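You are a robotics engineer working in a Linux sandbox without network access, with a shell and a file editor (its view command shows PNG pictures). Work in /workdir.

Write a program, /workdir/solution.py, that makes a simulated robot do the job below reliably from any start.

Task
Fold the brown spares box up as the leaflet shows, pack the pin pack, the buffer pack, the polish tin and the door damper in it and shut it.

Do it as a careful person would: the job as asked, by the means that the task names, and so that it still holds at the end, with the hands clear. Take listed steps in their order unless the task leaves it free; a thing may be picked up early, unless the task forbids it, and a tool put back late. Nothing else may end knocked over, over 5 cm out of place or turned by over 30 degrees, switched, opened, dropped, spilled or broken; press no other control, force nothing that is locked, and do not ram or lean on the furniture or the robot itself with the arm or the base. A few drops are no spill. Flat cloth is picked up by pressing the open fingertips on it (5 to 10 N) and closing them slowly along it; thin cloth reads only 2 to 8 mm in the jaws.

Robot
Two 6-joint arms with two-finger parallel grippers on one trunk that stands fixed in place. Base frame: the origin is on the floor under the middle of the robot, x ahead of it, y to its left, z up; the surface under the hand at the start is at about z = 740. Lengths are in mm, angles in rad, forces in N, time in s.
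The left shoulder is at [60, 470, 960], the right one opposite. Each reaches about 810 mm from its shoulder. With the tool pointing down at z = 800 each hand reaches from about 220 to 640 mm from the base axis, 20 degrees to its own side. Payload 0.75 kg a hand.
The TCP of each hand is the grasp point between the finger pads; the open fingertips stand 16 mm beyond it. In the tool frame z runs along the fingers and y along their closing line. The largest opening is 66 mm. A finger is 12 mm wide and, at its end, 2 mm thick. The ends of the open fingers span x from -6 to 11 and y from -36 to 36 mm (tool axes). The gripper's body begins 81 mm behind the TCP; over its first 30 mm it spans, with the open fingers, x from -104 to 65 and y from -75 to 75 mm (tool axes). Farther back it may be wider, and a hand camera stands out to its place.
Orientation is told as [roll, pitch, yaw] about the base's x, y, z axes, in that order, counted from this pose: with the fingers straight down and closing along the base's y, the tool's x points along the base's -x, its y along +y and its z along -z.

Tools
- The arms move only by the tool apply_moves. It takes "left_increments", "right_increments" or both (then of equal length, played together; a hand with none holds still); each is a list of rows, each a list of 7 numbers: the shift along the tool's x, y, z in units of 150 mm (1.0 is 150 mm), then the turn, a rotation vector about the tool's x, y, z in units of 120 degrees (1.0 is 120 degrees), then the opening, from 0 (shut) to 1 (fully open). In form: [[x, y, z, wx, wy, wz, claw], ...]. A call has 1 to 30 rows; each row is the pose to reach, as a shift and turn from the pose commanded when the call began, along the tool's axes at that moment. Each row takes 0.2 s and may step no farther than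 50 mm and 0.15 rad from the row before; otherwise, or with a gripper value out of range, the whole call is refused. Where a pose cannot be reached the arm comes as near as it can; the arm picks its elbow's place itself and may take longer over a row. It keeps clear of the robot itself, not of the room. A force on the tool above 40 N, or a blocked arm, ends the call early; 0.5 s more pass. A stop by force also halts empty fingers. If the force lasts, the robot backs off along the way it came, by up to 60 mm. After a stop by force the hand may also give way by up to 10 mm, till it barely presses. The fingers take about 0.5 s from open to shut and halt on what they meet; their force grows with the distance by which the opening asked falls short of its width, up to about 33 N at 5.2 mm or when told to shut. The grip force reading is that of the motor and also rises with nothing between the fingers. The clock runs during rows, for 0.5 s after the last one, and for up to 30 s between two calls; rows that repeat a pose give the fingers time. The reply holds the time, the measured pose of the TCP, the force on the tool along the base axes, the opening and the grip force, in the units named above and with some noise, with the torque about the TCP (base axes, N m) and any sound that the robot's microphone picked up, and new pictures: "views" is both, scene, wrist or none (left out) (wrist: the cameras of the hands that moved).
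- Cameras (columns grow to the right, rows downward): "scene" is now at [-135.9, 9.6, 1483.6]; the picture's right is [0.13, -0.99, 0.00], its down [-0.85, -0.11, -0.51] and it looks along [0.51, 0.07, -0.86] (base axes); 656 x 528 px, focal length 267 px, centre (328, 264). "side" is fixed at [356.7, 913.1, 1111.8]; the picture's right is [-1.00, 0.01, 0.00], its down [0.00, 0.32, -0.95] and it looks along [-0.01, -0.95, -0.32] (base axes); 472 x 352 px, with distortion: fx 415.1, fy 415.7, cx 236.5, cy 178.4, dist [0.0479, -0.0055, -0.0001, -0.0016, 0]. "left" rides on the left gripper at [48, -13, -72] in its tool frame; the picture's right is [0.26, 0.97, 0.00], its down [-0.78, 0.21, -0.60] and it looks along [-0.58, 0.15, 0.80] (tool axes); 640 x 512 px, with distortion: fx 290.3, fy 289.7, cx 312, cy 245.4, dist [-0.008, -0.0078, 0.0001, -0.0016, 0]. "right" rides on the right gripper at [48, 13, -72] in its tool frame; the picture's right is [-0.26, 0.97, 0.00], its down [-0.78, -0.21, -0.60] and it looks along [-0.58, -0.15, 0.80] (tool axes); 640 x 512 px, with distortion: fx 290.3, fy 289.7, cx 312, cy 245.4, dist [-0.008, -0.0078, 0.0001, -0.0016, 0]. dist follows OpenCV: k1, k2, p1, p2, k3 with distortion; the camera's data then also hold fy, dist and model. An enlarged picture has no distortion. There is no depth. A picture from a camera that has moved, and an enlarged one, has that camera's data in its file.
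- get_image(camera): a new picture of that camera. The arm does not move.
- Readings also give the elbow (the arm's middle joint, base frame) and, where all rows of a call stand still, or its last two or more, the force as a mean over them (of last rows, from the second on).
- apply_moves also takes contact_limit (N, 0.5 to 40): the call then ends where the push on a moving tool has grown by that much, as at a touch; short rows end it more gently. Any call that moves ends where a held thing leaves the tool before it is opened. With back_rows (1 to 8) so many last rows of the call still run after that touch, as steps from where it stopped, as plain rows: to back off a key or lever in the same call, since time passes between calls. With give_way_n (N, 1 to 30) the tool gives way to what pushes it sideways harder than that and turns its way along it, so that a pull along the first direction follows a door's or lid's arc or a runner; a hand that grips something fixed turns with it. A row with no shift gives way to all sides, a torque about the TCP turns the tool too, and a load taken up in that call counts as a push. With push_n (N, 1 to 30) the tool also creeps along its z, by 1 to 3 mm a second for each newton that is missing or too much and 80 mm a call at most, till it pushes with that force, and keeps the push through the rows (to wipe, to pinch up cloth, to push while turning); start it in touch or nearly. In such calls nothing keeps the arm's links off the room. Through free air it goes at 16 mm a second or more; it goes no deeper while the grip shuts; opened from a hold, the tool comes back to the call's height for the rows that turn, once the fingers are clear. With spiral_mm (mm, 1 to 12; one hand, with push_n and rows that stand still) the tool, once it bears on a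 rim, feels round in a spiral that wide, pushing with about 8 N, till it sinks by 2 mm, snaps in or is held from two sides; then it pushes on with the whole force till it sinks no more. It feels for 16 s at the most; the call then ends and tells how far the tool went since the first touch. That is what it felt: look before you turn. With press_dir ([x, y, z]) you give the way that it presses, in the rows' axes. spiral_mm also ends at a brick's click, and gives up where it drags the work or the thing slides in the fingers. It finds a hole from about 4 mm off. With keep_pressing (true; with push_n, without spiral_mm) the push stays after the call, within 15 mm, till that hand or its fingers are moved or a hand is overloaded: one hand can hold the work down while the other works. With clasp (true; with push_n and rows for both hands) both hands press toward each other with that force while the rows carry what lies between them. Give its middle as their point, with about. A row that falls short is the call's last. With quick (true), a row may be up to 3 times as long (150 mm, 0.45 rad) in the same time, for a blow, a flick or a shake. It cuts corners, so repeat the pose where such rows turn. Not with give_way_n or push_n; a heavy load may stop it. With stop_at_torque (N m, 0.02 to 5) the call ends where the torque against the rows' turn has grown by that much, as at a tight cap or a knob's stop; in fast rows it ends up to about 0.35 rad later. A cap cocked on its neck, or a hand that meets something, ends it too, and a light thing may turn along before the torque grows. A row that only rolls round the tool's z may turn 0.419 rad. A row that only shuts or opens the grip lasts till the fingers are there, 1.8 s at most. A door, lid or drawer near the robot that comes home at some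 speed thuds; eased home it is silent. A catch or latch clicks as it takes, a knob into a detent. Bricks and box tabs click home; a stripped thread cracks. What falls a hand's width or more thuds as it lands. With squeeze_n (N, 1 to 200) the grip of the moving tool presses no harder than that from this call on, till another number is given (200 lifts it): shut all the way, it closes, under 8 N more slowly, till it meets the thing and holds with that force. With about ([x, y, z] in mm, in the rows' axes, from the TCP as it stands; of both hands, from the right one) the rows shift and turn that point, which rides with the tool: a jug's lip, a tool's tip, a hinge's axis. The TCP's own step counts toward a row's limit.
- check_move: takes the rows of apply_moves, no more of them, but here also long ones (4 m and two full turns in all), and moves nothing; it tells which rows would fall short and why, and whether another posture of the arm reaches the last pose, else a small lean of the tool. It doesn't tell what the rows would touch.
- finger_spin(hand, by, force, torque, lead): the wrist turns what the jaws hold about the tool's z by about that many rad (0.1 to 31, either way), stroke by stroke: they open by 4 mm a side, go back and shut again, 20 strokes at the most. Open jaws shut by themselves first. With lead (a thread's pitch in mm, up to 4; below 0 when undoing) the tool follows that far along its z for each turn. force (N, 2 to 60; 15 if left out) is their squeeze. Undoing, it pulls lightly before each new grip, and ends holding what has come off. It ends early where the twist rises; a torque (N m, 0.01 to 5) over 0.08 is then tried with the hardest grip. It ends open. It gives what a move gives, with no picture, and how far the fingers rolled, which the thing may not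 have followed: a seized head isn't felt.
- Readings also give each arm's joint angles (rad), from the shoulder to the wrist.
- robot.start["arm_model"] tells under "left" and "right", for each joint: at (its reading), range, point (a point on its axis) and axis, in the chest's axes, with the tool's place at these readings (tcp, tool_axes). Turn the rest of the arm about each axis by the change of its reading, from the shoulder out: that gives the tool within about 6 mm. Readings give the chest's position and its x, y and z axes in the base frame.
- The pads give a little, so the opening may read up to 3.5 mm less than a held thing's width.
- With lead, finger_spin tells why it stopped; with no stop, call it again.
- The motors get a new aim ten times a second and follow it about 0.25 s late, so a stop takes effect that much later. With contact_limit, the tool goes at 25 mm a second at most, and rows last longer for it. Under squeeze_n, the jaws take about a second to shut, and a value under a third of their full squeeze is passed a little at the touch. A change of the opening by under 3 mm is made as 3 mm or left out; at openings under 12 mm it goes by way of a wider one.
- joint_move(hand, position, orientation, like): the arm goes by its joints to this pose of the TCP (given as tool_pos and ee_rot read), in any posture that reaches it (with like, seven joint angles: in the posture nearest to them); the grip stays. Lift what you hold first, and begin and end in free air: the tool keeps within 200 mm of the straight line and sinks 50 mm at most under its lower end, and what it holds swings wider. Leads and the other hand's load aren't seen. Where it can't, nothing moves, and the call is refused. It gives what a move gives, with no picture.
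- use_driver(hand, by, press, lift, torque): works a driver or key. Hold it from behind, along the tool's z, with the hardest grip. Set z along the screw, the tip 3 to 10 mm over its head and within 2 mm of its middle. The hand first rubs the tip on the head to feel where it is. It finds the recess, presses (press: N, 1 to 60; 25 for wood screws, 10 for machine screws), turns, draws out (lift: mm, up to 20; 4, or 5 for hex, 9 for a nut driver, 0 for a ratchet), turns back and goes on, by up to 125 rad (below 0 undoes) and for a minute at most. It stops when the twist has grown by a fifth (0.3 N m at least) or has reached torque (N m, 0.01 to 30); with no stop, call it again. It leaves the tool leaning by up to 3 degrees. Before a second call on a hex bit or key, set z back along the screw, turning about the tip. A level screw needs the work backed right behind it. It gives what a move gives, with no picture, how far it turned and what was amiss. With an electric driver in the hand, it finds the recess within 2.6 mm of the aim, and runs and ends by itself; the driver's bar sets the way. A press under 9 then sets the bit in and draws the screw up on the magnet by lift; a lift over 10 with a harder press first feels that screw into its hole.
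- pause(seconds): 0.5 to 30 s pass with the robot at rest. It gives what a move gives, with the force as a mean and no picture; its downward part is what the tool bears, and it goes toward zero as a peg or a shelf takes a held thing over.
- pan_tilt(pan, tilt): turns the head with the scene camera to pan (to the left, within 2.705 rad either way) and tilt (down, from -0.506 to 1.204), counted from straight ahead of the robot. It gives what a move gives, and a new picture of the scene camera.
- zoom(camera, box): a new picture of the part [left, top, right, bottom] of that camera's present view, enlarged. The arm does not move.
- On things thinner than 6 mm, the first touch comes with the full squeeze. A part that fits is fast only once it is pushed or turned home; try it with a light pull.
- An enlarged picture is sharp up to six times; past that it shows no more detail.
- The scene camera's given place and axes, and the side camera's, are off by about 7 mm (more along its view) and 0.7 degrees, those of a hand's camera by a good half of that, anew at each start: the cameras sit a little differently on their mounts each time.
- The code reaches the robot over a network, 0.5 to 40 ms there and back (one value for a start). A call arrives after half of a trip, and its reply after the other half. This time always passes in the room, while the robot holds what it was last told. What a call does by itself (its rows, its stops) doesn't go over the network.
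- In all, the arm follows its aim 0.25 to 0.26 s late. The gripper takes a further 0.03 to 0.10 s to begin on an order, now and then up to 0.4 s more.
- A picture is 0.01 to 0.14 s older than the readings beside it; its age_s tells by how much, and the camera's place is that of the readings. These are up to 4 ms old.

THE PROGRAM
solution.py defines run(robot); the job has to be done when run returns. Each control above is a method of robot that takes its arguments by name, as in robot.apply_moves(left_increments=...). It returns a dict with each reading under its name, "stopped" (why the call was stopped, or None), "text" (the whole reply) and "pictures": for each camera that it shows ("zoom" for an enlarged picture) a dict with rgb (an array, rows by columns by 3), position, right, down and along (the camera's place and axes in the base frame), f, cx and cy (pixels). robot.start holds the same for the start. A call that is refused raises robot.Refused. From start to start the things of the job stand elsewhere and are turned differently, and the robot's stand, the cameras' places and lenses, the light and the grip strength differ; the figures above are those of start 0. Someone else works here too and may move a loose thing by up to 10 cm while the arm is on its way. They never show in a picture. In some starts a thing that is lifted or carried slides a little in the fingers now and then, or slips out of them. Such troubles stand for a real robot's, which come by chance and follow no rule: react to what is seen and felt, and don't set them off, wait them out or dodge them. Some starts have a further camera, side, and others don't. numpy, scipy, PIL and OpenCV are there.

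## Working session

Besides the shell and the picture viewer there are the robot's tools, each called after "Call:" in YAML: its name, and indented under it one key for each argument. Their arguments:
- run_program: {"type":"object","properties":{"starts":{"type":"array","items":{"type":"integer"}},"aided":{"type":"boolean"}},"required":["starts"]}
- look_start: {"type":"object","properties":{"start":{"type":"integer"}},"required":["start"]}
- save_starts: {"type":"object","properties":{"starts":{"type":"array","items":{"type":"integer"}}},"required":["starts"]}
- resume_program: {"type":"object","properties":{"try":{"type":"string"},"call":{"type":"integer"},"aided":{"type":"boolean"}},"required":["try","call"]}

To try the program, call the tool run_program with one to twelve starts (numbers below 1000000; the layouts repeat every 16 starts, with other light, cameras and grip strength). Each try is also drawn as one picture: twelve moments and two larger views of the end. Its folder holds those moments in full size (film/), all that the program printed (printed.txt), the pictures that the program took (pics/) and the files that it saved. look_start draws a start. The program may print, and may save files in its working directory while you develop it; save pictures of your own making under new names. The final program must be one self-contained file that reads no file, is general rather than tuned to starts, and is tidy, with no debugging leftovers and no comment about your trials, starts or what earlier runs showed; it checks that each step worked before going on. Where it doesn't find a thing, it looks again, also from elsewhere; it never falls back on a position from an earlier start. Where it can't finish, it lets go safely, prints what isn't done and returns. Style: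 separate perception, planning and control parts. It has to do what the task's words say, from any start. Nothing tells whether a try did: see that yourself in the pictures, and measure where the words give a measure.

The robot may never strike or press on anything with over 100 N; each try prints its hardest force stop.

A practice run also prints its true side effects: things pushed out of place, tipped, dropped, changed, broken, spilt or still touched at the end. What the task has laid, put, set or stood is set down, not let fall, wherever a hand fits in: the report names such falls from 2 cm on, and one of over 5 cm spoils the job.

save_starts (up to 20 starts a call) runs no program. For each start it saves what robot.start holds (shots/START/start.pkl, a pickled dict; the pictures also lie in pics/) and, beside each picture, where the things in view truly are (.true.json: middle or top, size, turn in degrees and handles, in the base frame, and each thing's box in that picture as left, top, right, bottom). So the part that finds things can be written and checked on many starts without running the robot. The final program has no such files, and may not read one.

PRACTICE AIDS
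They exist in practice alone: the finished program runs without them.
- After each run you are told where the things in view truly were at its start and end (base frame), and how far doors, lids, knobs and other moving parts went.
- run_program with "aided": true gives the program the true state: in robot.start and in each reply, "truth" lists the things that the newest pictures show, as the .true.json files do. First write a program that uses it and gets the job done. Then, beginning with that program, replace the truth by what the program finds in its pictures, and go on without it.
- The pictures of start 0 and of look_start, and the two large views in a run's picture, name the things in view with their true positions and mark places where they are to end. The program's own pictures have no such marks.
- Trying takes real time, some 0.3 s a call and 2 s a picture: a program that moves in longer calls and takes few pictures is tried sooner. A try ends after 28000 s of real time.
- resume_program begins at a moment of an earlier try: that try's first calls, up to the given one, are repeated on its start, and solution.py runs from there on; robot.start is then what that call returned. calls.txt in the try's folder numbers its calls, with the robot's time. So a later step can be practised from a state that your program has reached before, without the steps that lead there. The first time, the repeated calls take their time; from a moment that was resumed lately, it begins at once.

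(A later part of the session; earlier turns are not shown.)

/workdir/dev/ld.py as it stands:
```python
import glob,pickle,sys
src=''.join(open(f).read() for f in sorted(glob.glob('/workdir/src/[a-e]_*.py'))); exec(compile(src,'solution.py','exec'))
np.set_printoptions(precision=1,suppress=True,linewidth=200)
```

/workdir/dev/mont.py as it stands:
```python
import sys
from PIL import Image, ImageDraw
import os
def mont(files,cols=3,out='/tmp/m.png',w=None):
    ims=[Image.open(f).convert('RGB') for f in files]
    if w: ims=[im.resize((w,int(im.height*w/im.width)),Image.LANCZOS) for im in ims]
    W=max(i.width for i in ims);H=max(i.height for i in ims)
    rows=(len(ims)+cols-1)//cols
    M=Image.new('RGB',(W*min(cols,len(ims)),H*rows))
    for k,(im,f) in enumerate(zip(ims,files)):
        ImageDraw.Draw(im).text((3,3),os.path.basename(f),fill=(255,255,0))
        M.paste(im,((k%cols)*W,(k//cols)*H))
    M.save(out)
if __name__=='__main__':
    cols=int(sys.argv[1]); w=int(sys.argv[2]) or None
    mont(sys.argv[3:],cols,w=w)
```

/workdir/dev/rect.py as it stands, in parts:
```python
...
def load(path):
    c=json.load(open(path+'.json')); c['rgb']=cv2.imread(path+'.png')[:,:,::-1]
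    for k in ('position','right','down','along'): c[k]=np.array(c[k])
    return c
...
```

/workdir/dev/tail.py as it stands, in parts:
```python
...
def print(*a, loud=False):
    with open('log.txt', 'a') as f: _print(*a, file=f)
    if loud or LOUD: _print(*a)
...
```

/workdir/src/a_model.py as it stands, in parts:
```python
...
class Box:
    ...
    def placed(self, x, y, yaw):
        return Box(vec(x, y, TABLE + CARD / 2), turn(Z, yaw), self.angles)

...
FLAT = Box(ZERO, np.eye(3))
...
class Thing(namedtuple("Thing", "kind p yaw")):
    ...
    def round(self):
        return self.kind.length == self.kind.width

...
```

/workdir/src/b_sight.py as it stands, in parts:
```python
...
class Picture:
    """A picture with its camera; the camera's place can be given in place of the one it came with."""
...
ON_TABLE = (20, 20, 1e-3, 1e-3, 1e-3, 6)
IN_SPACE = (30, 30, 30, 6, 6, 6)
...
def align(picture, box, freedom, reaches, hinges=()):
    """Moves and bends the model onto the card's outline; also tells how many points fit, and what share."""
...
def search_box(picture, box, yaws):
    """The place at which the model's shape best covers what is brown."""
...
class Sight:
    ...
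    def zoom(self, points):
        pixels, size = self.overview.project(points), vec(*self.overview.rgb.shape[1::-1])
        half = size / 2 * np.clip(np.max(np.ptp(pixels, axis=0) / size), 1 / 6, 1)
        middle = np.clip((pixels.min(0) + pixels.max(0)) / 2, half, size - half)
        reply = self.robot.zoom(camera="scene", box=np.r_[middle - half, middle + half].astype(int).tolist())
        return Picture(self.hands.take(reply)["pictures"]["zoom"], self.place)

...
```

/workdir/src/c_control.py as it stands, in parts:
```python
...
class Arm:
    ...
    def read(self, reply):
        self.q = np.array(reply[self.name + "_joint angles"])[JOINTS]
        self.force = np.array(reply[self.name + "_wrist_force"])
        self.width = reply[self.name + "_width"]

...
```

Call:
run_program:
  starts: [2,3,4,5,6,7,12,14]
  aided: true

```text
start 2: the program ran to its end; ended at 779 s after 456 calls; force stops 0; side effects: none; picture: runs/066_start2/film.png
truly, at the start (base frame, mm): brown spares box middle [350.0, -142.0, 741.0], turned 154.0 degrees; pin pack middle [330.0, 299.0, 750.0], turned -95.0 degrees; brown spares box inside top [349.0, -143.0, 743.0], turned 154.0 degrees; buffer pack middle [385.0, 211.0, 749.0], turned 172.0 degrees; polish tin middle [567.0, 201.0, 749.0], turned -142.0 degrees; door damper middle [501.0, 111.0, 748.0], turned -82.0 degrees; brown spares box right front ear middle [288.0, 9.0, 741.0], turned to -0.0 degrees (shut 90.0, open 0.0); brown spares box right side middle [240.0, -88.0, 741.0], turned to 0.0 degrees (shut 90.0, open 0.0); brown spares box front wall middle [397.0, -45.0, 741.0], turned to -0.0 degrees (shut 90.0, open 0.0); brown spares box wall top middle [410.0, -19.0, 741.0],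 turned to -0.0 degrees (shut 90.0, open 0.0); brown spares box inner wall middle [422.0, 6.0, 741.0], turned to -0.0 degrees (shut 90.0, open 0.0); brown spares box right back ear middle [193.0, -184.0, 741.0], turned to 0.0 degrees (shut 90.0, open 0.0); brown spares box back wall middle [302.0, -238.0, 741.0], turned to -0.0 degrees (shut 90.0, open 0.0); brown spares box left front ear middle [507.0, -99.0, 741.0], turned to -0.0 degrees (shut 90.0, open 0.0); brown spares box left side middle [459.0, -196.0, 741.0], turned to 0.0 degrees (shut 90.0, open 0.0); brown spares box right lid wing middle [155.0, -283.0, 741.0], turned to 0.0 degrees (shut 90.0, open 0.0)
truly, at the end (base frame, mm): brown spares box middle [422.0, -62.0, 742.0], turned -179.0 degrees; pin pack middle [330.0, 299.0, 750.0], turned -95.0 degrees; brown spares box inside top [422.0, -63.0, 743.0], turned -179.0 degrees; buffer pack middle [385.0, 211.0, 749.0], turned 172.0 degrees; polish tin middle [567.0, 201.0, 749.0], turned -142.0 degrees; door damper middle [494.0, 240.0, 748.0], turned -28.0 degrees; brown spares box lid flap middle [426.0, -368.0, 742.0], turned to 0.0 degrees (shut 90.0, open 0.0); brown spares box right lid wing middle [314.0, -275.0, 742.0], turned to 0.2 degrees (shut 90.0, open 0.0); brown spares box lid middle [425.0, -271.0, 741.0], turned to 0.0 degrees (shut 90.0, open 0.0); brown spares box left lid wing middle [537.0, -273.0, 742.0], turned to 0.2 degrees (shut 90.0, open 0.0); brown spares box right back ear middle [351.0, -140.0, 771.0], turned to 91.8 degrees (shut 90.0, open 0.0); brown spares box back wall middle [424.0, -169.0, 742.0], turned to -0.0 degrees (shut 90.0, open 0.0); brown spares box left back ear middle [495.0, -138.0, 770.0],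 turned to 90.8 degrees (shut 90.0, open 0.0)
truly, parts that move: brown spares box right front ear turns from 90 (shut) to 0 (open) degrees: -0 at the start, -22.2 to 146.7 on the way, 85.1 at the end; brown spares box right side turns from 90 (shut) to 0 (open) degrees: 0 at the start, 0 to 144.2 on the way, 80.9 at the end; brown spares box front wall turns from 90 (shut) to 0 (open) degrees: -0 at the start, -0 to 91.6 on the way, 13.1 at the end; brown spares box wall top turns from 90 (shut) to 0 (open) degrees: -0 at the start, -23.8 to 68.7 on the way, 0.1 at the end; brown spares box inner wall turns from 90 (shut) to 0 (open) degrees: -0 at the start, -1.6 to 116.2 on the way, 54 at the end; brown spares box right back ear turns from 90 (shut) to 0 (open) degrees: 0 at the start, -22.1 to 158.1 on the way, 91.8 at the end; brown spares box back wall turns from 90 (shut) to 0 (open) degrees: -0 at the start, -0.5 to -0 on the way, -0 at the end; brown spares box left front ear turns from 90 (shut) to 0 (open) degrees: -0 at the start, -31 to 143.9 on the way, 84.1 at the end
   #401 TROUBLE the inner wall does not close @ roll_front_wall:1556 roll_inner_wall:1592
FAILED 3 the inner wall does not close

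start 3: the program ran to its end; ended at 1346 s after 801 calls; force stops 0; side effects: none; picture: runs/066_start3/film.png
truly, at the start (base frame, mm): brown spares box middle [438.0, -248.0, 741.0], turned 162.0 degrees; pin pack middle [305.0, 23.0, 750.0], turned 34.0 degrees; brown spares box inside top [437.0, -249.0, 743.0], turned 162.0 degrees; buffer pack middle [573.0, 131.0, 749.0], turned -164.0 degrees; polish tin middle [444.0, 21.0, 749.0], turned 174.0 degrees; door damper middle [626.0, -145.0, 748.0], turned -61.0 degrees; brown spares box back wall middle [404.0, -350.0, 741.0], turned to -0.0 degrees (shut 90.0, open 0.0); brown spares box right side middle [322.0, -209.0, 741.0], turned to 0.0 degrees (shut 90.0, open 0.0); brown spares box right back ear middle [289.0, -311.0, 741.0], turned to 0.0 degrees (shut 90.0, open 0.0); brown spares box front wall middle [472.0, -146.0, 741.0], turned to -0.0 degrees (shut 90.0, open 0.0); brown spares box right front ear middle [356.0, -107.0, 741.0], turned to -0.0 degrees (shut 90.0, open 0.0); brown spares box left side middle [554.0, -286.0, 741.0], turned to 0.0 degrees (shut 90.0, open 0.0); brown spares box wall top middle [481.0, -119.0, 741.0], turned to -0.0 degrees (shut 90.0, open 0.0); brown spares box left back ear middle [520.0, -388.0, 741.0], turned to 0.0 degrees (shut 90.0, open 0.0); brown spares box lid middle [372.0, -446.0, 741.0], turned to 0.0 degrees (shut 90.0, open 0.0); brown spares box right lid wing middle [265.0, -414.0, 741.0], turned to 0.0 degrees (shut 90.0, open 0.0)
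truly, at the end (base frame, mm): brown spares box middle [386.0, 48.0, 741.0], turned 180.0 degrees; pin pack middle [425.0, 68.0, 753.0], turned 91.0 degrees; brown spares box inside top [386.0, 46.0, 743.0], turned 180.0 degrees; buffer pack middle [349.0, 71.0, 752.0], turned -90.0 degrees; polish tin middle [426.0, 7.0, 752.0], turned 124.0 degrees; door damper middle [346.0, 12.0, 751.0], turned -180.0 degrees; brown spares box wall top middle [386.0, 127.0, 793.0], turned to 84.1 degrees (shut 90.0, open 0.0); brown spares box front wall middle [386.0, 130.0, 767.0], turned to 89.5 degrees (shut 90.0, open 0.0); brown spares box right front ear middle [319.0, 126.0, 767.0], turned to 89.6 degrees (shut 90.0, open 0.0); brown spares box inner wall middle [386.0, 123.0, 768.0], turned to 95.0 degrees (shut 90.0, open 0.0); brown spares box lid flap middle [386.0, 118.0, 766.0], turned to 85.6 degrees (shut 90.0, open 0.0); brown spares box left front ear middle [454.0, 126.0, 767.0], turned to 89.6 degrees (shut 90.0, open 0.0)
truly, parts that move: brown spares box back wall turns from 90 (shut) to 0 (open) degrees: -0 at the start, -0.6 to 90.5 on the way, 87.8 at the end; brown spares box right side turns from 90 (shut) to 0 (open) degrees: 0 at the start, 0 to 142.6 on the way, 89 at the end; brown spares box right back ear turns from 90 (shut) to 0 (open) degrees: 0 at the start, -17.6 to 159.3 on the way, 90.3 at the end; brown spares box front wall turns from 90 (shut) to 0 (open) degrees: -0 at the start, -0 to 90.5 on the way, 89.5 at the end; brown spares box right front ear turns from 90 (shut) to 0 (open) degrees: -0 at the start, -17.6 to 149.7 on the way, 89.6 at the end; brown spares box left side turns from 90 (shut) to 0 (open) degrees: 0 at the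 start, 0 to 146.5 on the way, 89.7 at the end; brown spares box wall top turns from 90 (shut) to 0 (open) degrees: -0 at the start, -0.1 to 103.3 on the way, 84.1 at the end; brown spares box left back ear turns from 90 (shut) to 0 (open) degrees: 0 at the start, -27.9 to 158.3 on the way, 89.7 at the end
END call 797 t 1345 FW 90 top 84 IW 95 fl 86 nfe 90 ffe 90 | pol(-43,40,11) pin(-42,-20,13) buf(33,-22,11) doo(36,36,10)

start 4: the program ran to its end; ended at 1295 s after 805 calls; force stops 0; side effects: none; picture: runs/066_start4/film.png
truly, at the start (base frame, mm): brown spares box middle [395.0, -44.0, 741.0], turned 160.0 degrees; pin pack middle [475.0, 360.0, 750.0], turned 58.0 degrees; brown spares box inside top [394.0, -46.0, 743.0], turned 160.0 degrees; buffer pack middle [547.0, 159.0, 749.0], turned 21.0 degrees; polish tin middle [581.0, 347.0, 749.0], turned -162.0 degrees; door damper middle [348.0, 187.0, 748.0], turned -25.0 degrees; brown spares box right side middle [280.0, -2.0, 741.0], turned to 0.0 degrees (shut 90.0, open 0.0); brown spares box front wall middle [432.0, 56.0, 741.0], turned to -0.0 degrees (shut 90.0, open 0.0); brown spares box back wall middle [357.0, -145.0, 741.0], turned to -0.0 degrees (shut 90.0, open 0.0); brown spares box right front ear middle [317.0, 99.0, 741.0], turned to -0.0 degrees (shut 90.0, open 0.0); brown spares box right back ear middle [243.0, -102.0, 741.0], turned to 0.0 degrees (shut 90.0, open 0.0); brown spares box wall top middle [442.0, 83.0, 741.0], turned to -0.0 degrees (shut 90.0, open 0.0); brown spares box inner wall middle [451.0, 110.0, 741.0], turned to -0.0 degrees (shut 90.0, open 0.0); brown spares box left side middle [509.0, -87.0, 741.0], turned to 0.0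 degrees (shut 90.0, open 0.0); brown spares box left front ear middle [546.0, 14.0, 741.0], turned to -0.0 degrees (shut 90.0, open 0.0); brown spares box left back ear middle [472.0, -187.0, 741.0], turned to 0.0 degrees (shut 90.0, open 0.0)
truly, at the end (base frame, mm): brown spares box middle [382.0, 41.0, 741.0], turned 179.0 degrees; pin pack middle [422.0, 64.0, 753.0], turned 90.0 degrees; brown spares box inside top [382.0, 39.0, 743.0], turned 179.0 degrees; buffer pack middle [349.0, 65.0, 752.0], turned 89.0 degrees; polish tin middle [421.0, -1.0, 752.0], turned 123.0 degrees; door damper middle [356.0, 4.0, 751.0], turned -1.0 degrees; brown spares box wall top middle [383.0, 119.0, 793.0], turned to 90.2 degrees (shut 90.0, open 0.0); brown spares box front wall middle [383.0, 123.0, 767.0], turned to 89.4 degrees (shut 90.0, open 0.0); brown spares box right front ear middle [316.0, 120.0, 767.0], turned to 89.6 degrees (shut 90.0, open 0.0); brown spares box inner wall middle [383.0, 115.0, 767.0], turned to 89.0 degrees (shut 90.0, open 0.0); brown spares box lid flap middle [383.0, 111.0, 767.0], turned to 85.9 degrees (shut 90.0, open 0.0); brown spares box left front ear middle [451.0, 118.0, 767.0], turned to 89.6 degrees (shut 90.0, open 0.0)
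truly, parts that move: brown spares box right side turns from 90 (shut) to 0 (open) degrees: 0 at the start, 0 to 145 on the way, 89.2 at the end; brown spares box front wall turns from 90 (shut) to 0 (open) degrees: -0 at the start, -0 to 90 on the way, 89.4 at the end; brown spares box back wall turns from 90 (shut) to 0 (open) degrees: -0 at the start, -0.5 to 90.5 on the way, 87.9 at the end; brown spares box right front ear turns from 90 (shut) to 0 (open) degrees: -0 at the start, -24.3 to 148.5 on the way, 89.6 at the end; brown spares box right back ear turns from 90 (shut) to 0 (open) degrees: 0 at the start, -24.3 to 159.8 on the way, 91.9 at the end; brown spares box wall top turns from 90 (shut) to 0 (open) degrees: -0 at the start, -0.1 to 108.3 on the way, 90.2 at the end; brown spares box inner wall turns from 90 (shut) to 0 (open) degrees: -0 at the start, -1.5 to 109.2 on the way, 89 at the end; brown spares box left side turns from 90 (shut) to 0 (open) degrees: 0 at the start, 0 to 150.2 on the way, 89.9 at the end
   #78 TROUBLE stopped in row 3 (left hand): the held thing left the tool; the commanded pose is now the  @ carry:1404 _crease:1878
END call 801 t 1295 FW 89 top 90 IW 89 fl 86 nfe 90 ffe 90 | pol(-35,47,11) pin(-36,-17,13) buf(36,-18,11) doo(29,42,10)

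start 5: the program ran to its end; ended at 1288 s after 796 calls; force stops 0; side effects: none; picture: runs/066_start5/film.png
truly, at the start (base frame, mm): brown spares box middle [416.0, -169.0, 741.0], turned -162.0 degrees; pin pack middle [567.0, 215.0, 750.0], turned -64.0 degrees; brown spares box inside top [416.0, -171.0, 743.0], turned -162.0 degrees; buffer pack middle [430.0, 109.0, 749.0], turned -111.0 degrees; polish tin middle [561.0, 129.0, 749.0], turned -4.0 degrees; door damper middle [598.0, 33.0, 748.0], turned -105.0 degrees; brown spares box right front ear middle [267.0, -104.0, 741.0], turned to -0.0 degrees (shut 90.0, open 0.0); brown spares box front wall middle [383.0, -67.0, 741.0], turned to -0.0 degrees (shut 90.0, open 0.0); brown spares box right side middle [299.0, -206.0, 741.0], turned to 0.0 degrees (shut 90.0, open 0.0); brown spares box wall top middle [374.0, -39.0, 741.0], turned to -0.0 degrees (shut 90.0, open 0.0); brown spares box inner wall middle [366.0, -12.0, 741.0], turned to -0.0 degrees (shut 90.0, open 0.0); brown spares box right back ear middle [332.0, -308.0, 741.0], turned to 0.0 degrees (shut 90.0, open 0.0); brown spares box back wall middle [448.0, -271.0, 741.0], turned to -0.0 degrees (shut 90.0, open 0.0); brown spares box left front ear middle [499.0, -30.0, 741.0], turned to -0.0 degrees (shut 90.0, open 0.0); brown spares box left side middle [532.0, -132.0, 741.0], turned to 0.0 degrees (shut 90.0, open 0.0); brown spares box left back ear middle [564.0, -234.0, 741.0], turned to 0.0 degrees (shut 90.0, open 0.0)
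truly, at the end (base frame, mm): brown spares box middle [383.0, 46.0, 741.0], turned 179.0 degrees; pin pack middle [421.0, 66.0, 753.0], turned -91.0 degrees; brown spares box inside top [383.0, 44.0, 743.0], turned 179.0 degrees; buffer pack middle [347.0, 71.0, 752.0], turned -92.0 degrees; polish tin middle [421.0, 0.0, 752.0], turned -65.0 degrees; door damper middle [361.0, 9.0, 751.0], turned -1.0 degrees; brown spares box wall top middle [385.0, 125.0, 793.0], turned to 84.1 degrees (shut 90.0, open 0.0); brown spares box right front ear middle [317.0, 126.0, 767.0], turned to 89.6 degrees (shut 90.0, open 0.0); brown spares box front wall middle [385.0, 128.0, 767.0], turned to 89.5 degrees (shut 90.0, open 0.0); brown spares box inner wall middle [385.0, 121.0, 768.0], turned to 95.0 degrees (shut 90.0, open 0.0); brown spares box lid flap middle [385.0, 116.0, 766.0], turned to 85.6 degrees (shut 90.0, open 0.0); brown spares box left front ear middle [452.0, 123.0, 767.0], turned to 89.6 degrees (shut 90.0, open 0.0)
truly, parts that move: brown spares box right front ear turns from 90 (shut) to 0 (open) degrees: -0 at the start, -27.9 to 149.6 on the way, 89.6 at the end; brown spares box front wall turns from 90 (shut) to 0 (open) degrees: -0 at the start, -0 to 90.5 on the way, 89.5 at the end; brown spares box right side turns from 90 (shut) to 0 (open) degrees: 0 at the start, 0 to 146.7 on the way, 89.4 at the end; brown spares box wall top turns from 90 (shut) to 0 (open) degrees: -0 at the start, -0.1 to 103.3 on the way, 84.1 at the end; brown spares box inner wall turns from 90 (shut) to 0 (open) degrees: -0 at the start, -3.1 to 109.1 on the way, 95 at the end; brown spares box right back ear turns from 90 (shut) to 0 (open) degrees: 0 at the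 start, -27.9 to 155.2 on the way, 89.6 at the end; brown spares box back wall turns from 90 (shut) to 0 (open) degrees: -0 at the start, -0.2 to 90.5 on the way, 87.7 at the end; brown spares box left front ear turns from 90 (shut) to 0 (open) degrees: -0 at the start, -26.9 to 146.1 on the way, 89.6 at the end
   #471 TROUBLE the fingers missed the pin pack @ carry:1400
END call 792 t 1288 FW 90 top 84 IW 95 fl 86 nfe 90 ffe 90 | pol(-38,46,11) pin(-37,-19,13) buf(36,-23,11) doo(21,38,10)

start 6: the program ran to its end; ended at 26 s after 40 calls; force stops 0; side effects: none; picture: runs/066_start6/film.png
truly, at the start (base frame, mm): brown spares box middle [442.0, -177.0, 741.0], turned -175.0 degrees; pin pack middle [330.0, 127.0, 750.0], turned -34.0 degrees; brown spares box inside top [442.0, -179.0, 743.0], turned -175.0 degrees; buffer pack middle [370.0, 229.0, 749.0], turned -3.0 degrees; polish tin middle [556.0, 228.0, 749.0], turned -139.0 degrees; door damper middle [444.0, 97.0, 748.0], turned -21.0 degrees; brown spares box right side middle [320.0, -188.0, 741.0], turned to 0.0 degrees (shut 90.0, open 0.0); brown spares box right front ear middle [311.0, -80.0, 741.0], turned to -0.0 degrees (shut 90.0, open 0.0); brown spares box front wall middle [433.0, -70.0, 741.0], turned to -0.0 degrees (shut 90.0, open 0.0); brown spares box right back ear middle [330.0, -294.0, 741.0], turned to 0.0 degrees (shut 90.0, open 0.0); brown spares box wall top middle [431.0, -42.0, 741.0], turned to -0.0 degrees (shut 90.0, open 0.0); brown spares box inner wall middle [428.0, -13.0, 741.0], turned to -0.0 degrees (shut 90.0, open 0.0); brown spares box back wall middle [451.0, -284.0, 741.0], turned to -0.0 degrees (shut 90.0, open 0.0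); brown spares box left side middle [564.0, -167.0, 741.0], turned to 0.0 degrees (shut 90.0, open 0.0); brown spares box left front ear middle [555.0, -60.0, 741.0], turned to -0.0 degrees (shut 90.0, open 0.0); brown spares box right lid wing middle [349.0, -398.0, 741.0], turned to 0.0 degrees (shut 90.0, open 0.0)
truly, at the end (base frame, mm): brown spares box middle [442.0, -177.0, 741.0], turned -175.0 degrees; pin pack middle [330.0, 127.0, 750.0], turned -34.0 degrees; brown spares box inside top [442.0, -179.0, 743.0], turned -175.0 degrees; buffer pack middle [370.0, 229.0, 749.0], turned -3.0 degrees; polish tin middle [556.0, 228.0, 749.0], turned -139.0 degrees; door damper middle [444.0, 97.0, 748.0], turned -21.0 degrees; brown spares box right lid wing middle [349.0, -398.0, 741.0], turned to 0.0 degrees (shut 90.0, open 0.0); brown spares box lid flap middle [468.0, -483.0, 741.0], turned to 0.0 degrees (shut 90.0, open 0.0); brown spares box lid middle [460.0, -386.0, 741.0], turned to 0.0 degrees (shut 90.0, open 0.0); brown spares box right back ear middle [330.0, -294.0, 741.0], turned to 0.0 degrees (shut 90.0, open 0.0); brown spares box back wall middle [451.0, -284.0, 741.0], turned to -0.0 degrees (shut 90.0, open 0.0); brown spares box left lid wing middle [571.0, -380.0, 741.0], turned to 0.0 degrees (shut 90.0, open 0.0); brown spares box right side middle [320.0, -188.0, 741.0], turned to 0.0 degrees (shut 90.0, open 0.0); brown spares box left back ear middle [573.0, -273.0, 741.0], turned to 0.0 degrees (shut 90.0, open 0.0)
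truly, parts that move: brown spares box right side turns from 90 (shut) to 0 (open) degrees: 0 at the start, 0 to 0 on the way, 0 at the end; brown spares box right front ear turns from 90 (shut) to 0 (open) degrees: -0 at the start, -0 to -0 on the way, -0 at the end; brown spares box front wall turns from 90 (shut) to 0 (open) degrees: -0 at the start, -0 to -0 on the way, -0 at the end; brown spares box right back ear turns from 90 (shut) to 0 (open) degrees: 0 at the start, 0 to 0 on the way, 0 at the end; brown spares box wall top turns from 90 (shut) to 0 (open) degrees: -0 at the start, -0 to -0 on the way, -0 at the end; brown spares box inner wall turns from 90 (shut) to 0 (open) degrees: -0 at the start, -0 to -0 on the way, -0 at the end; brown spares box back wall turns from 90 (shut) to 0 (open) degrees: -0 at the start, -0 to -0 on the way, -0 at the end; brown spares box left side turns from 90 (shut) to 0 (open) degrees: 0 at the start, 0 to 0 on the way, 0 at the end
   #11 TROUBLE the box is not to be seen @ follow:600
   #20 TROUBLE the box is not to be seen @ follow:600
   #29 TROUBLE the box is not to be seen @ follow:600
   #38 TROUBLE the box is not to be seen @ follow:600
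FAILED 0 the box is not to be seen

start 7: the program ran to its end; ended at 1220 s after 776 calls; force stops 0; side effects: none; picture: runs/066_start7/film.png
truly, at the start (base frame, mm): brown spares box middle [332.0, -94.0, 741.0], turned 155.0 degrees; pin pack middle [526.0, 213.0, 750.0], turned -97.0 degrees; brown spares box inside top [331.0, -95.0, 743.0], turned 155.0 degrees; buffer pack middle [553.0, 88.0, 749.0], turned 89.0 degrees; polish tin middle [321.0, 257.0, 749.0], turned 172.0 degrees; door damper middle [534.0, 323.0, 748.0], turned -114.0 degrees; brown spares box right side middle [221.0, -42.0, 741.0], turned to 0.0 degrees (shut 90.0, open 0.0); brown spares box right front ear middle [266.0, 55.0, 741.0], turned to -0.0 degrees (shut 90.0, open 0.0); brown spares box front wall middle [377.0, 4.0, 741.0], turned to -0.0 degrees (shut 90.0, open 0.0); brown spares box wall top middle [389.0, 30.0, 741.0], turned to -0.0 degrees (shut 90.0, open 0.0); brown spares box right back ear middle [176.0, -139.0, 741.0], turned to 0.0 degrees (shut 90.0, open 0.0); brown spares box back wall middle [287.0, -191.0, 741.0], turned to -0.0 degrees (shut 90.0, open 0.0); brown spares box inner wall middle [401.0, 56.0, 741.0], turned to -0.0 degrees (shut 90.0, open 0.0); brown spares box left side middle [443.0, -145.0, 741.0], turned to 0.0 degrees (shut 90.0, open 0.0); brown spares box left front ear middle [488.0, -47.0, 741.0], turned to -0.0 degrees (shut 90.0, open 0.0); brown spares box left back ear middle [398.0, -242.0, 741.0], turned to 0.0 degrees (shut 90.0, open 0.0)
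truly, at the end (base frame, mm): brown spares box middle [382.0, 44.0, 741.0], turned -180.0 degrees; pin pack middle [420.0, 65.0, 753.0], turned -90.0 degrees; brown spares box inside top [382.0, 42.0, 743.0], turned -180.0 degrees; buffer pack middle [346.0, 68.0, 752.0], turned 90.0 degrees; polish tin middle [421.0, 2.0, 752.0], turned 124.0 degrees; door damper middle [347.0, 8.0, 751.0], turned 180.0 degrees; brown spares box wall top middle [382.0, 123.0, 793.0], turned to 83.8 degrees (shut 90.0, open 0.0); brown spares box right front ear middle [315.0, 122.0, 767.0], turned to 89.6 degrees (shut 90.0, open 0.0); brown spares box front wall middle [382.0, 126.0, 767.0], turned to 89.5 degrees (shut 90.0, open 0.0); brown spares box inner wall middle [382.0, 119.0, 768.0], turned to 95.4 degrees (shut 90.0, open 0.0); brown spares box lid flap middle [382.0, 114.0, 767.0], turned to 85.9 degrees (shut 90.0, open 0.0); brown spares box left front ear middle [449.0, 123.0, 767.0], turned to 89.6 degrees (shut 90.0, open 0.0)
truly, parts that move: brown spares box right side turns from 90 (shut) to 0 (open) degrees: 0 at the start, 0 to 142.7 on the way, 88.9 at the end; brown spares box right front ear turns from 90 (shut) to 0 (open) degrees: -0 at the start, -17.9 to 146 on the way, 89.6 at the end; brown spares box front wall turns from 90 (shut) to 0 (open) degrees: -0 at the start, -0 to 90.5 on the way, 89.5 at the end; brown spares box wall top turns from 90 (shut) to 0 (open) degrees: -0 at the start, -0.1 to 101.8 on the way, 83.8 at the end; brown spares box right back ear turns from 90 (shut) to 0 (open) degrees: 0 at the start, -17.9 to 158.7 on the way, 90.7 at the end; brown spares box back wall turns from 90 (shut) to 0 (open) degrees: -0 at the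 start, -0.4 to 90.5 on the way, 87.8 at the end; brown spares box inner wall turns from 90 (shut) to 0 (open) degrees: -0 at the start, -1.6 to 107.8 on the way, 95.4 at the end; brown spares box left side turns from 90 (shut) to 0 (open) degrees: 0 at the start, 0 to 152.9 on the way, 89.9 at the end
   #512 TROUBLE the fingers missed the door damper @ carry:1400
END call 772 t 1220 FW 90 top 84 IW 95 fl 86 nfe 90 ffe 90 | pol(-34,44,11) pin(-33,-18,13) buf(40,-21,11) doo(39,38,10)

start 12: the program ran to its end; ended at 942 s after 548 calls; force stops 1, the hardest at 40 N; side effects: none; picture: runs/066_start12/film.png
truly, at the start (base frame, mm): brown spares box middle [315.0, -128.0, 741.0], turned -149.0 degrees; pin pack middle [407.0, 131.0, 750.0], turned -168.0 degrees; brown spares box inside top [316.0, -130.0, 743.0], turned -149.0 degrees; buffer pack middle [566.0, 53.0, 749.0], turned -7.0 degrees; polish tin middle [222.0, 198.0, 749.0], turned -74.0 degrees; door damper middle [309.0, 122.0, 748.0], turned -154.0 degrees; brown spares box left front ear middle [364.0, 27.0, 741.0], turned to -0.0 degrees (shut 90.0, open 0.0); brown spares box back wall middle [370.0, -220.0, 741.0], turned to -0.0 degrees (shut 90.0, open 0.0); brown spares box right side middle [210.0, -191.0, 741.0], turned to 0.0 degrees (shut 90.0, open 0.0); brown spares box inner wall middle [230.0, 13.0, 741.0], turned to -0.0 degrees (shut 90.0, open 0.0); brown spares box left side middle [419.0, -65.0, 741.0], turned to 0.0 degrees (shut 90.0, open 0.0); brown spares box wall top middle [244.0, -12.0, 741.0], turned to -0.0 degrees (shut 90.0, open 0.0); brown spares box front wall middle [259.0, -36.0, 741.0], turned to -0.0 degrees (shut 90.0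, open 0.0); brown spares box right back ear middle [266.0, -283.0, 741.0], turned to 0.0 degrees (shut 90.0, open 0.0); brown spares box left back ear middle [475.0, -156.0, 741.0], turned to 0.0 degrees (shut 90.0, open 0.0); brown spares box right front ear middle [155.0, -99.0, 741.0], turned to -0.0 degrees (shut 90.0, open 0.0)
truly, at the end (base frame, mm): brown spares box middle [342.0, -70.0, 742.0], turned -180.0 degrees; pin pack middle [408.0, 213.0, 750.0], turned 145.0 degrees; brown spares box inside top [342.0, -72.0, 743.0], turned -180.0 degrees; buffer pack middle [562.0, 216.0, 749.0], turned -26.0 degrees; polish tin middle [222.0, 198.0, 749.0], turned -74.0 degrees; door damper middle [303.0, 245.0, 748.0], turned 138.0 degrees; brown spares box lid flap middle [344.0, -377.0, 742.0], turned to 0.0 degrees (shut 90.0, open 0.0); brown spares box lid middle [344.0, -279.0, 741.0], turned to 0.0 degrees (shut 90.0, open 0.0); brown spares box right lid wing middle [232.0, -283.0, 742.0], turned to 0.1 degrees (shut 90.0, open 0.0); brown spares box left lid wing middle [455.0, -282.0, 742.0], turned to 0.0 degrees (shut 90.0, open 0.0); brown spares box back wall middle [343.0, -177.0, 742.0], turned to -0.0 degrees (shut 90.0, open 0.0); brown spares box right back ear middle [271.0, -149.0, 770.0], turned to 90.5 degrees (shut 90.0, open 0.0); brown spares box left back ear middle [413.0, -147.0, 769.0], turned to 91.8 degrees (shut 90.0, open 0.0); leaflet middle [665.0, -223.0, 873.0], turned -77.0 degrees
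truly, parts that move: brown spares box left front ear turns from 90 (shut) to 0 (open) degrees: -0 at the start, -27.9 to 148 on the way, 86.1 at the end; brown spares box back wall turns from 90 (shut) to 0 (open) degrees: -0 at the start, -1.1 to 0.3 on the way, -0 at the end; brown spares box right side turns from 90 (shut) to 0 (open) degrees: 0 at the start, 0 to 142 on the way, 82.6 at the end; brown spares box inner wall turns from 90 (shut) to 0 (open) degrees: -0 at the start, -0.2 to 120.3 on the way, 66.3 at the end; brown spares box left side turns from 90 (shut) to 0 (open) degrees: 0 at the start, 0 to 146.9 on the way, 85.4 at the end; brown spares box wall top turns from 90 (shut) to 0 (open) degrees: -0 at the start, -0.5 to 62 on the way, 7.2 at the end; brown spares box front wall turns from 90 (shut) to 0 (open) degrees: -0 at the start, -0 to 91.3 on the way, 37.1 at the end; brown spares box right back ear turns from 90 (shut) to 0 (open) degrees: 0 at the start, -15.8 to 156 on the way, 90.5 at the end
   #498 TROUBLE stopped in row 2 (left hand): the force on the tool passed its limit at 40 N (the readings @ roll_front_wall:1558 _crease:1878
   #543 TROUBLE the inner wall does not close @ roll_front_wall:1556 roll_inner_wall:1592
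FAILED 3 the inner wall does not close

start 14: the program ran to its end; ended at 1376 s after 818 calls; force stops 1, the hardest at 46 N; side effects: none; picture: runs/066_start14/film.png
truly, at the start (base frame, mm): brown spares box middle [274.0, -219.0, 741.0], turned 171.0 degrees; pin pack middle [258.0, 187.0, 750.0], turned 56.0 degrees; brown spares box inside top [273.0, -221.0, 743.0], turned 171.0 degrees; buffer pack middle [333.0, 53.0, 749.0], turned 57.0 degrees; polish tin middle [379.0, 201.0, 749.0], turned -129.0 degrees; door damper middle [465.0, 9.0, 748.0], turned 137.0 degrees; brown spares box left side middle [394.0, -239.0, 741.0], turned to 0.0 degrees (shut 90.0, open 0.0); brown spares box left front ear middle [411.0, -132.0, 741.0], turned to -0.0 degrees (shut 90.0, open 0.0); brown spares box front wall middle [290.0, -113.0, 741.0], turned to -0.0 degrees (shut 90.0, open 0.0); brown spares box left back ear middle [377.0, -344.0, 741.0], turned to 0.0 degrees (shut 90.0, open 0.0); brown spares box wall top middle [295.0, -85.0, 741.0], turned to -0.0 degrees (shut 90.0, open 0.0); brown spares box inner wall middle [299.0, -57.0, 741.0], turned to -0.0 degrees (shut 90.0, open 0.0); brown spares box back wall middle [257.0, -325.0, 741.0], turned to -0.0 degrees (shut 90.0, open 0.0); brown spares box right side middle [153.0, -200.0, 741.0], turned to 0.0 degrees (shut 90.0, open 0.0); brown spares box right front ear middle [170.0, -94.0, 741.0], turned to -0.0 degrees (shut 90.0, open 0.0); brown spares box left lid wing middle [350.0, -447.0, 741.0], turned to 0.0 degrees (shut 90.0, open 0.0)
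truly, at the end (base frame, mm): brown spares box middle [378.0, 51.0, 741.0], turned -180.0 degrees; pin pack middle [417.0, 72.0, 753.0], turned 90.0 degrees; brown spares box inside top [378.0, 50.0, 743.0], turned -180.0 degrees; buffer pack middle [343.0, 76.0, 752.0], turned 90.0 degrees; polish tin middle [416.0, 11.0, 752.0], turned -174.0 degrees; door damper middle [336.0, 15.0, 751.0], turned 180.0 degrees; brown spares box wall top middle [378.0, 130.0, 793.0], turned to 84.6 degrees (shut 90.0, open 0.0); brown spares box right front ear middle [310.0, 130.0, 767.0], turned to 89.6 degrees (shut 90.0, open 0.0); brown spares box front wall middle [378.0, 133.0, 767.0], turned to 89.5 degrees (shut 90.0, open 0.0); brown spares box inner wall middle [378.0, 126.0, 768.0], turned to 94.6 degrees (shut 90.0, open 0.0); brown spares box lid flap middle [378.0, 122.0, 766.0], turned to 85.7 degrees (shut 90.0, open 0.0); brown spares box left front ear middle [445.0, 130.0, 767.0], turned to 89.6 degrees (shut 90.0, open 0.0)
truly, parts that move: brown spares box left side turns from 90 (shut) to 0 (open) degrees: 0 at the start, 0 to 147.7 on the way, 89.8 at the end; brown spares box left front ear turns from 90 (shut) to 0 (open) degrees: -0 at the start, -31.2 to 146.2 on the way, 89.6 at the end; brown spares box front wall turns from 90 (shut) to 0 (open) degrees: -0 at the start, -0 to 90.3 on the way, 89.5 at the end; brown spares box left back ear turns from 90 (shut) to 0 (open) degrees: 0 at the start, -31.1 to 157.7 on the way, 89.8 at the end; brown spares box wall top turns from 90 (shut) to 0 (open) degrees: -0 at the start, -0.4 to 104.7 on the way, 84.6 at the end; brown spares box inner wall turns from 90 (shut) to 0 (open) degrees: -0 at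 the start, -0.7 to 108.7 on the way, 94.6 at the end; brown spares box back wall turns from 90 (shut) to 0 (open) degrees: -0 at the start, -0.6 to 90.5 on the way, 87.7 at the end; brown spares box right side turns from 90 (shut) to 0 (open) degrees: 0 at the start, 0 to 141.7 on the way, 88.9 at the end
   #392 TROUBLE stopped in row 3 (left hand): the force on the tool passed its limit at 46 N (the readings @ roll_front_wall:1558 _crease:1878
END call 814 t 1376 FW 90 top 85 IW 95 fl 86 nfe 90 ffe 90 | pol(-31,37,11) pin(-32,-23,13) buf(41,-27,11) doo(48,33,10)
```

```bash
cd /workdir
for s in 2 12 14; do echo == $s; grep -v "mark\|carry" runs/066_start$s/log.txt | head -42 | cut -c1-170; done
```

```text
== 2
STEP 0 find the blank and the things call 0 t 0
   edge 230.0 depth [858, 638, 630, 622] (348,-137,154) err(-1,4,-0)
STEP 1 fold the sides up call 63 t 105
   #93 drag (348,-137,154)->(350,-65)
   #113 drag (356,-70,174)->(350,-65)
      crease far side 122@7 140@7
   #155 see (357,-68,178) err(-1,3,0) fs 87 ffe -14 fbe -13
   #157 drag (357,-68,178)->(402,-65)
      crease near side 119@7 142@7
   #206 see (403,-66,180) err(0,3,1) ns 86 nfe -9 nbe -9 fs 87 ffe -13 fbe -13
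STEP 2 fold the ears in call 207 t 330
   #229 see (405,-64,181) err(-1,3,1) ns 88 nfe -9 nbe 92 fs 87 ffe -13 fbe -13
   #247 see (409,-65,181) err(0,3,1) ns 90 nbe 92 fs 87 ffe -13 fbe -13
   #269 see (410,-64,181) err(0,4,-0) ns 93 nbe 92 fs 88 ffe -13 fbe 91
   #290 see (412,-63,181) err(0,3,-0) ns 95 nbe 92 fs 88 ffe 93 fbe 91
   truth nbe 92 fbe 91 | 
STEP 3 roll the front wall in call 295 t 470
   #363 see (412,-56,182) err(0,3,-0) FW 49 top 52 IW 51 ns 96 nbe 92 fs 88 ffe 93 fbe 91
   #401 TROUBLE the inner wall does not close @ roll_front_wall:1556 roll_inner_wall:1592
   #405 see (417,-60,181) err(-1,3,0) FW 39 top 51 ns 98 nbe 92 fs 85 ffe 93 fbe 91
   #455 see (421,-57,181) err(0,4,-0) FW 11 top 21 IW 35 ns 100 nbe 92 fs 84 ffe 93 fbe 91
FAILED 3 the inner wall does not close
== 12
STEP 0 find the blank and the things call 0 t 0
   edge 222.0 depth [858, 858, 550, 582] (311,-125,211) err(-3,2,-0)
STEP 1 fold the sides up call 70 t 128
   #110 drag (311,-125,211)->(334,-65)
   #126 drag (320,-83,194)->(334,-65)
   #138 drag (333,-69,185)->(334,-65)
      crease far side 122@7 140@7
   #191 see (337,-69,182) err(-3,2,-0) fs 86 ffe -12 fbe -12
   #216 drag (337,-69,182)->(402,-65)
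      crease near side 117@7 140@7
   #270 see (401,-68,181) err(-2,1,-0) ns 84 fs 86 ffe -11 fbe -12
STEP 2 fold the ears in call 271 t 434
   #292 see (401,-67,181) err(-3,1,-0) ns 86 nbe 92 fs 86 ffe -11 fbe -12
   #312 see (402,-66,181) err(-3,1,-0) ns 89 nbe 92 fs 86 ffe -11 fbe -12
   #314 drag (402,-66,181)->(331,-65)
   #329 drag (340,-62,181)->(331,-65)
   #361 see (331,-63,180) err(-2,1,-1) ns 99 nbe 92 fs 87 ffe -11 fbe 92
   #377 see (331,-61,180) err(-2,2,-1) ns 103 nbe 92 fs 88 ffe 96 fbe 92
   truth nbe 91 fbe 92 | 
STEP 3 roll the front wall in call 382 t 614
   #447 see (333,-58,180) err(-2,2,-1) FW 12 ns 107 nbe 92 fs 87 ffe 96 fbe 92
   #498 stopped in row 2 (left hand): the force on the tool passed its limit at 40 N (the readings are from after the stop); the commanded pose is now the measured one
   #498 TROUBLE stopped in row 2 (left hand): the force on the tool passed its limit at 40 N (the readings @ roll_front_wall:1558 _crease:1878
   #503 see (336,-57,180) err(-3,1,-0) FW 51 top 48 IW 54 ns 110 nbe 92 fs 88 ffe 96 fbe 93
   #543 TROUBLE the inner wall does not close @ roll_front_wall:1556 roll_inner_wall:1592
   #547 see (339,-68,180) err(-2,1,-0) FW 35 top 22 IW 53 ns 113 nbe 92 fs 87 ffe 96 fbe 92
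FAILED 3 the inner wall does not close
== 14
STEP 0 find the blank and the things call 0 t 0
   edge 239.60000000000002 depth [858, 558, 598, 634] (278,-220,170) err(4,-1,-1)
STEP 1 fold the sides up call 63 t 108
   #126 drag (278,-220,170)->(350,-65)
   #148 drag (347,-83,178)->(350,-65)
      crease far side 121@7 140@7
   #195 see (354,-71,179) err(5,-2,-1) fs 88 ffe -13 fbe -13
   #197 drag (354,-71,179)->(405,-65)
      crease near side 116@7 139@7
   #247 see (402,-69,180) err(5,-2,-1) ns 82 fs 87 ffe -13 fbe -13
STEP 2 fold the ears in call 248 t 408
   #265 see (404,-70,180) err(5,-2,-0) ns 84 nbe 93 fs 87 ffe -13 fbe -13
   #284 see (407,-71,179) err(6,-2,-1) ns 86 nbe 93 fs 87 ffe -13 fbe -14
   #286 drag (407,-71,179)->(355,-65)
   #320 see (360,-64,180) err(5,-2,-0) ns 93 nbe 93 fs 88 ffe -13 fbe 93
   #340 see (361,-64,180) err(5,-2,-1) ns 96 nbe 93 fs 89 ffe 93 fbe 93
   truth nbe 91 fbe 92 | 
STEP 3 roll the front wall in call 345 t 570
   #392 stopped in row 3 (left hand): the force on the tool passed its limit at 46 N (the readings are from after the stop); the commanded pose is now the measured one
   #392 TROUBLE stopped in row 3 (left hand): the force on the tool passed its limit at 46 N (the readings @ roll_front_wall:1558 _crease:1878
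   #397 see (363,-63,180) err(5,-2,-0) ns 99 nbe 93 fs 89 ffe 93 fbe 93
   #454 heard: click, click
   #463 see (365,-57,180) err(5,-1,-0) nbe 93 fbe 92
   truth nbe 91 fbe 92 | pol(-12,-259,9) pin(73,-289,10) buf(-107,-277,9) doo(-195,-316,8)
STEP 4 fold the back wall up call 468 t 795
   #495 see (366,-58,180) err(5,-1,-1) BW 30 li 14 nbe 93 fbe 91
STEP 5 pack the things call 496 t 856
   #498 tow (366,-58,180)->(365,40)
STEP 6 fold the flap and the wings in call 611 t 1004
   #612 tow (364,38,180)->(385,125)
      crease flap 112@7
   #661 see (378,124,182) err(7,-2,-0) li 5 fl 59 nbe 93 fbe 93
      crease far wing 121@7 162@7
   #699 see (379,124,182) err(7,-2,-1) fl 60 nbe 93 fbe 93 fwg 100
   #700 tow (379,124,182)->(393,125)
      crease near wing 117@7 144@7 167@7
   #747 see (390,121,180) err(7,-3,0) fl 59 nbe 93 nwg 110 fbe 93 fwg 98
   truth FW 90 top 84 IW 95 fl 57 ns 89 nfe 90 ffe 90 | pol(-31,36,12) pin(-31,-25,13) buf(42,-29,12) doo(48,32,11)
STEP 7 shut the lid call 752 t 1252
   #753 tow (390,121,180)->(385,45)
   #813 see (384,48,180) err(6,-2,-0) BW 88 li 95 fl 58/86 nbe 90 nwg 113 fbe 90 fwg 94
END call 814 t 1376 FW 90 top 85 IW 95 fl 86 nfe 90 ffe 90 | pol(-31,37,11) pin(-32,-23,13) buf(41,-27,11) doo(48,33,10)
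```

```bash
cd /workdir; ls runs/066_start6/pics | head -20; python3 dev/mont.py 2 656 $(ls runs/066_start6/pics/*.png | sed -n '2,5p')
```

```text
000_left.json
000_left.png
000_right.json
000_right.png
000_scene.json
000_scene.png
000_side.json
000_side.png
004_scene.json
004_scene.png
005_zoom.json
005_zoom.png
006_zoom.json
006_zoom.png
007_zoom.json
007_zoom.png
008_zoom.json
008_zoom.png
009_zoom.json
009_zoom.png
```

```bash
cd /workdir; python3 dev/mont.py 2 656 runs/066_start6/pics/005_zoom.png runs/066_start6/pics/006_zoom.png
```

```text
(no output)
```

View /tmp/m.png

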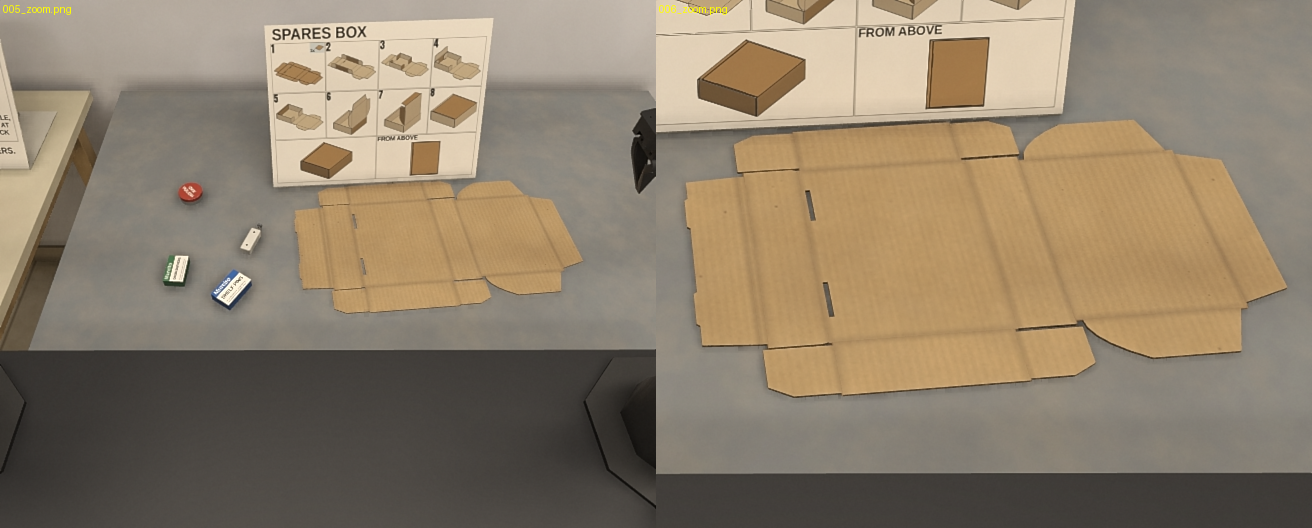

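```bash
cd /workdir; cat > /tmp/t6.py <<'E'
exec(open('/workdir/dev/ld.py').read())
import json
def pic(f):
    d=json.load(open(f+'.json')); d['rgb']=cv2.imread(f+'.png')[...,::-1].copy(); return Picture(d)
for s in (6,2,3,4,5,7,12,14):
    fs=sorted(glob.glob(f'/workdir/runs/066_start{s}/pics/*zoom.png'))
    a,b=pic(fs[0][:-4]),pic(fs[1][:-4])
    box=search_box(a,FLAT.placed(400,-60,180),range(0,360,4)); box,f,sh=align(a,box,ON_TABLE,(12,8,5,4,3))
    s1,f1,sh1=align(b,box,ON_TABLE,(24,16,10,6,4,3)); s2,f2,sh2=align(b,s1,ON_TABLE,(8,5,4,3)); s3,f3,sh3=align(b,s1,IN_SPACE,(12,8,5,4,3))
    print(s,box.p,'%.1f'%box.yaw,f,'%.2f'%sh,'|',f1,'%.2f'%sh1,f2,'%.2f'%sh2,'| space',f3,'%.2f'%sh3,s3.p,np.degrees(np.arccos(s3.R[2,2])).round(1))
E
python3 /tmp/t6.py
```

```text
6 [ 429.7 -178.7  741.4] -175.2 369 0.81 | 226 0.50 225 0.50 | space 451 1.00 [ 421.4 -178.4  755.8] 0.4
2 [ 363.7 -158.1  741.4] 154.0 184 0.66 | 170 0.60 170 0.60 | space 272 0.99 [ 350.1 -155.8  755.9] 0.7
3 [ 441.3 -236.2  741.3] 161.5 407 0.99 | 379 0.95 360 0.90 | space 395 0.99 [ 441.7 -237.2  740.5] 0.7
4 [398.4 -29.6 741.3] 159.4 322 0.96 | 298 0.88 297 0.88 | space 328 0.98 [399.4 -31.3 739.3] 0.8
5 [ 406.5 -161.7  741.3] -162.0 401 1.00 | 396 0.99 396 0.99 | space 397 0.99 [ 406.5 -161.9  741.7] 0.2
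7 [315.1 -99.9 741.3] 155.0 258 1.00 | 248 0.92 245 0.91 | space 268 0.99 [ 317.4 -100.1  738.8] 0.6
12 [ 301.6 -127.6  741.3] -149.5 292 0.94 | 232 0.76 229 0.75 | space 305 0.99 [ 306.4 -129.8  735.6] 0.0
14 [ 284.4 -225.   741.4] 170.9 251 0.94 | 223 0.81 222 0.80 | space 273 1.00 [ 278.9 -224.2  748.9] 0.2
```

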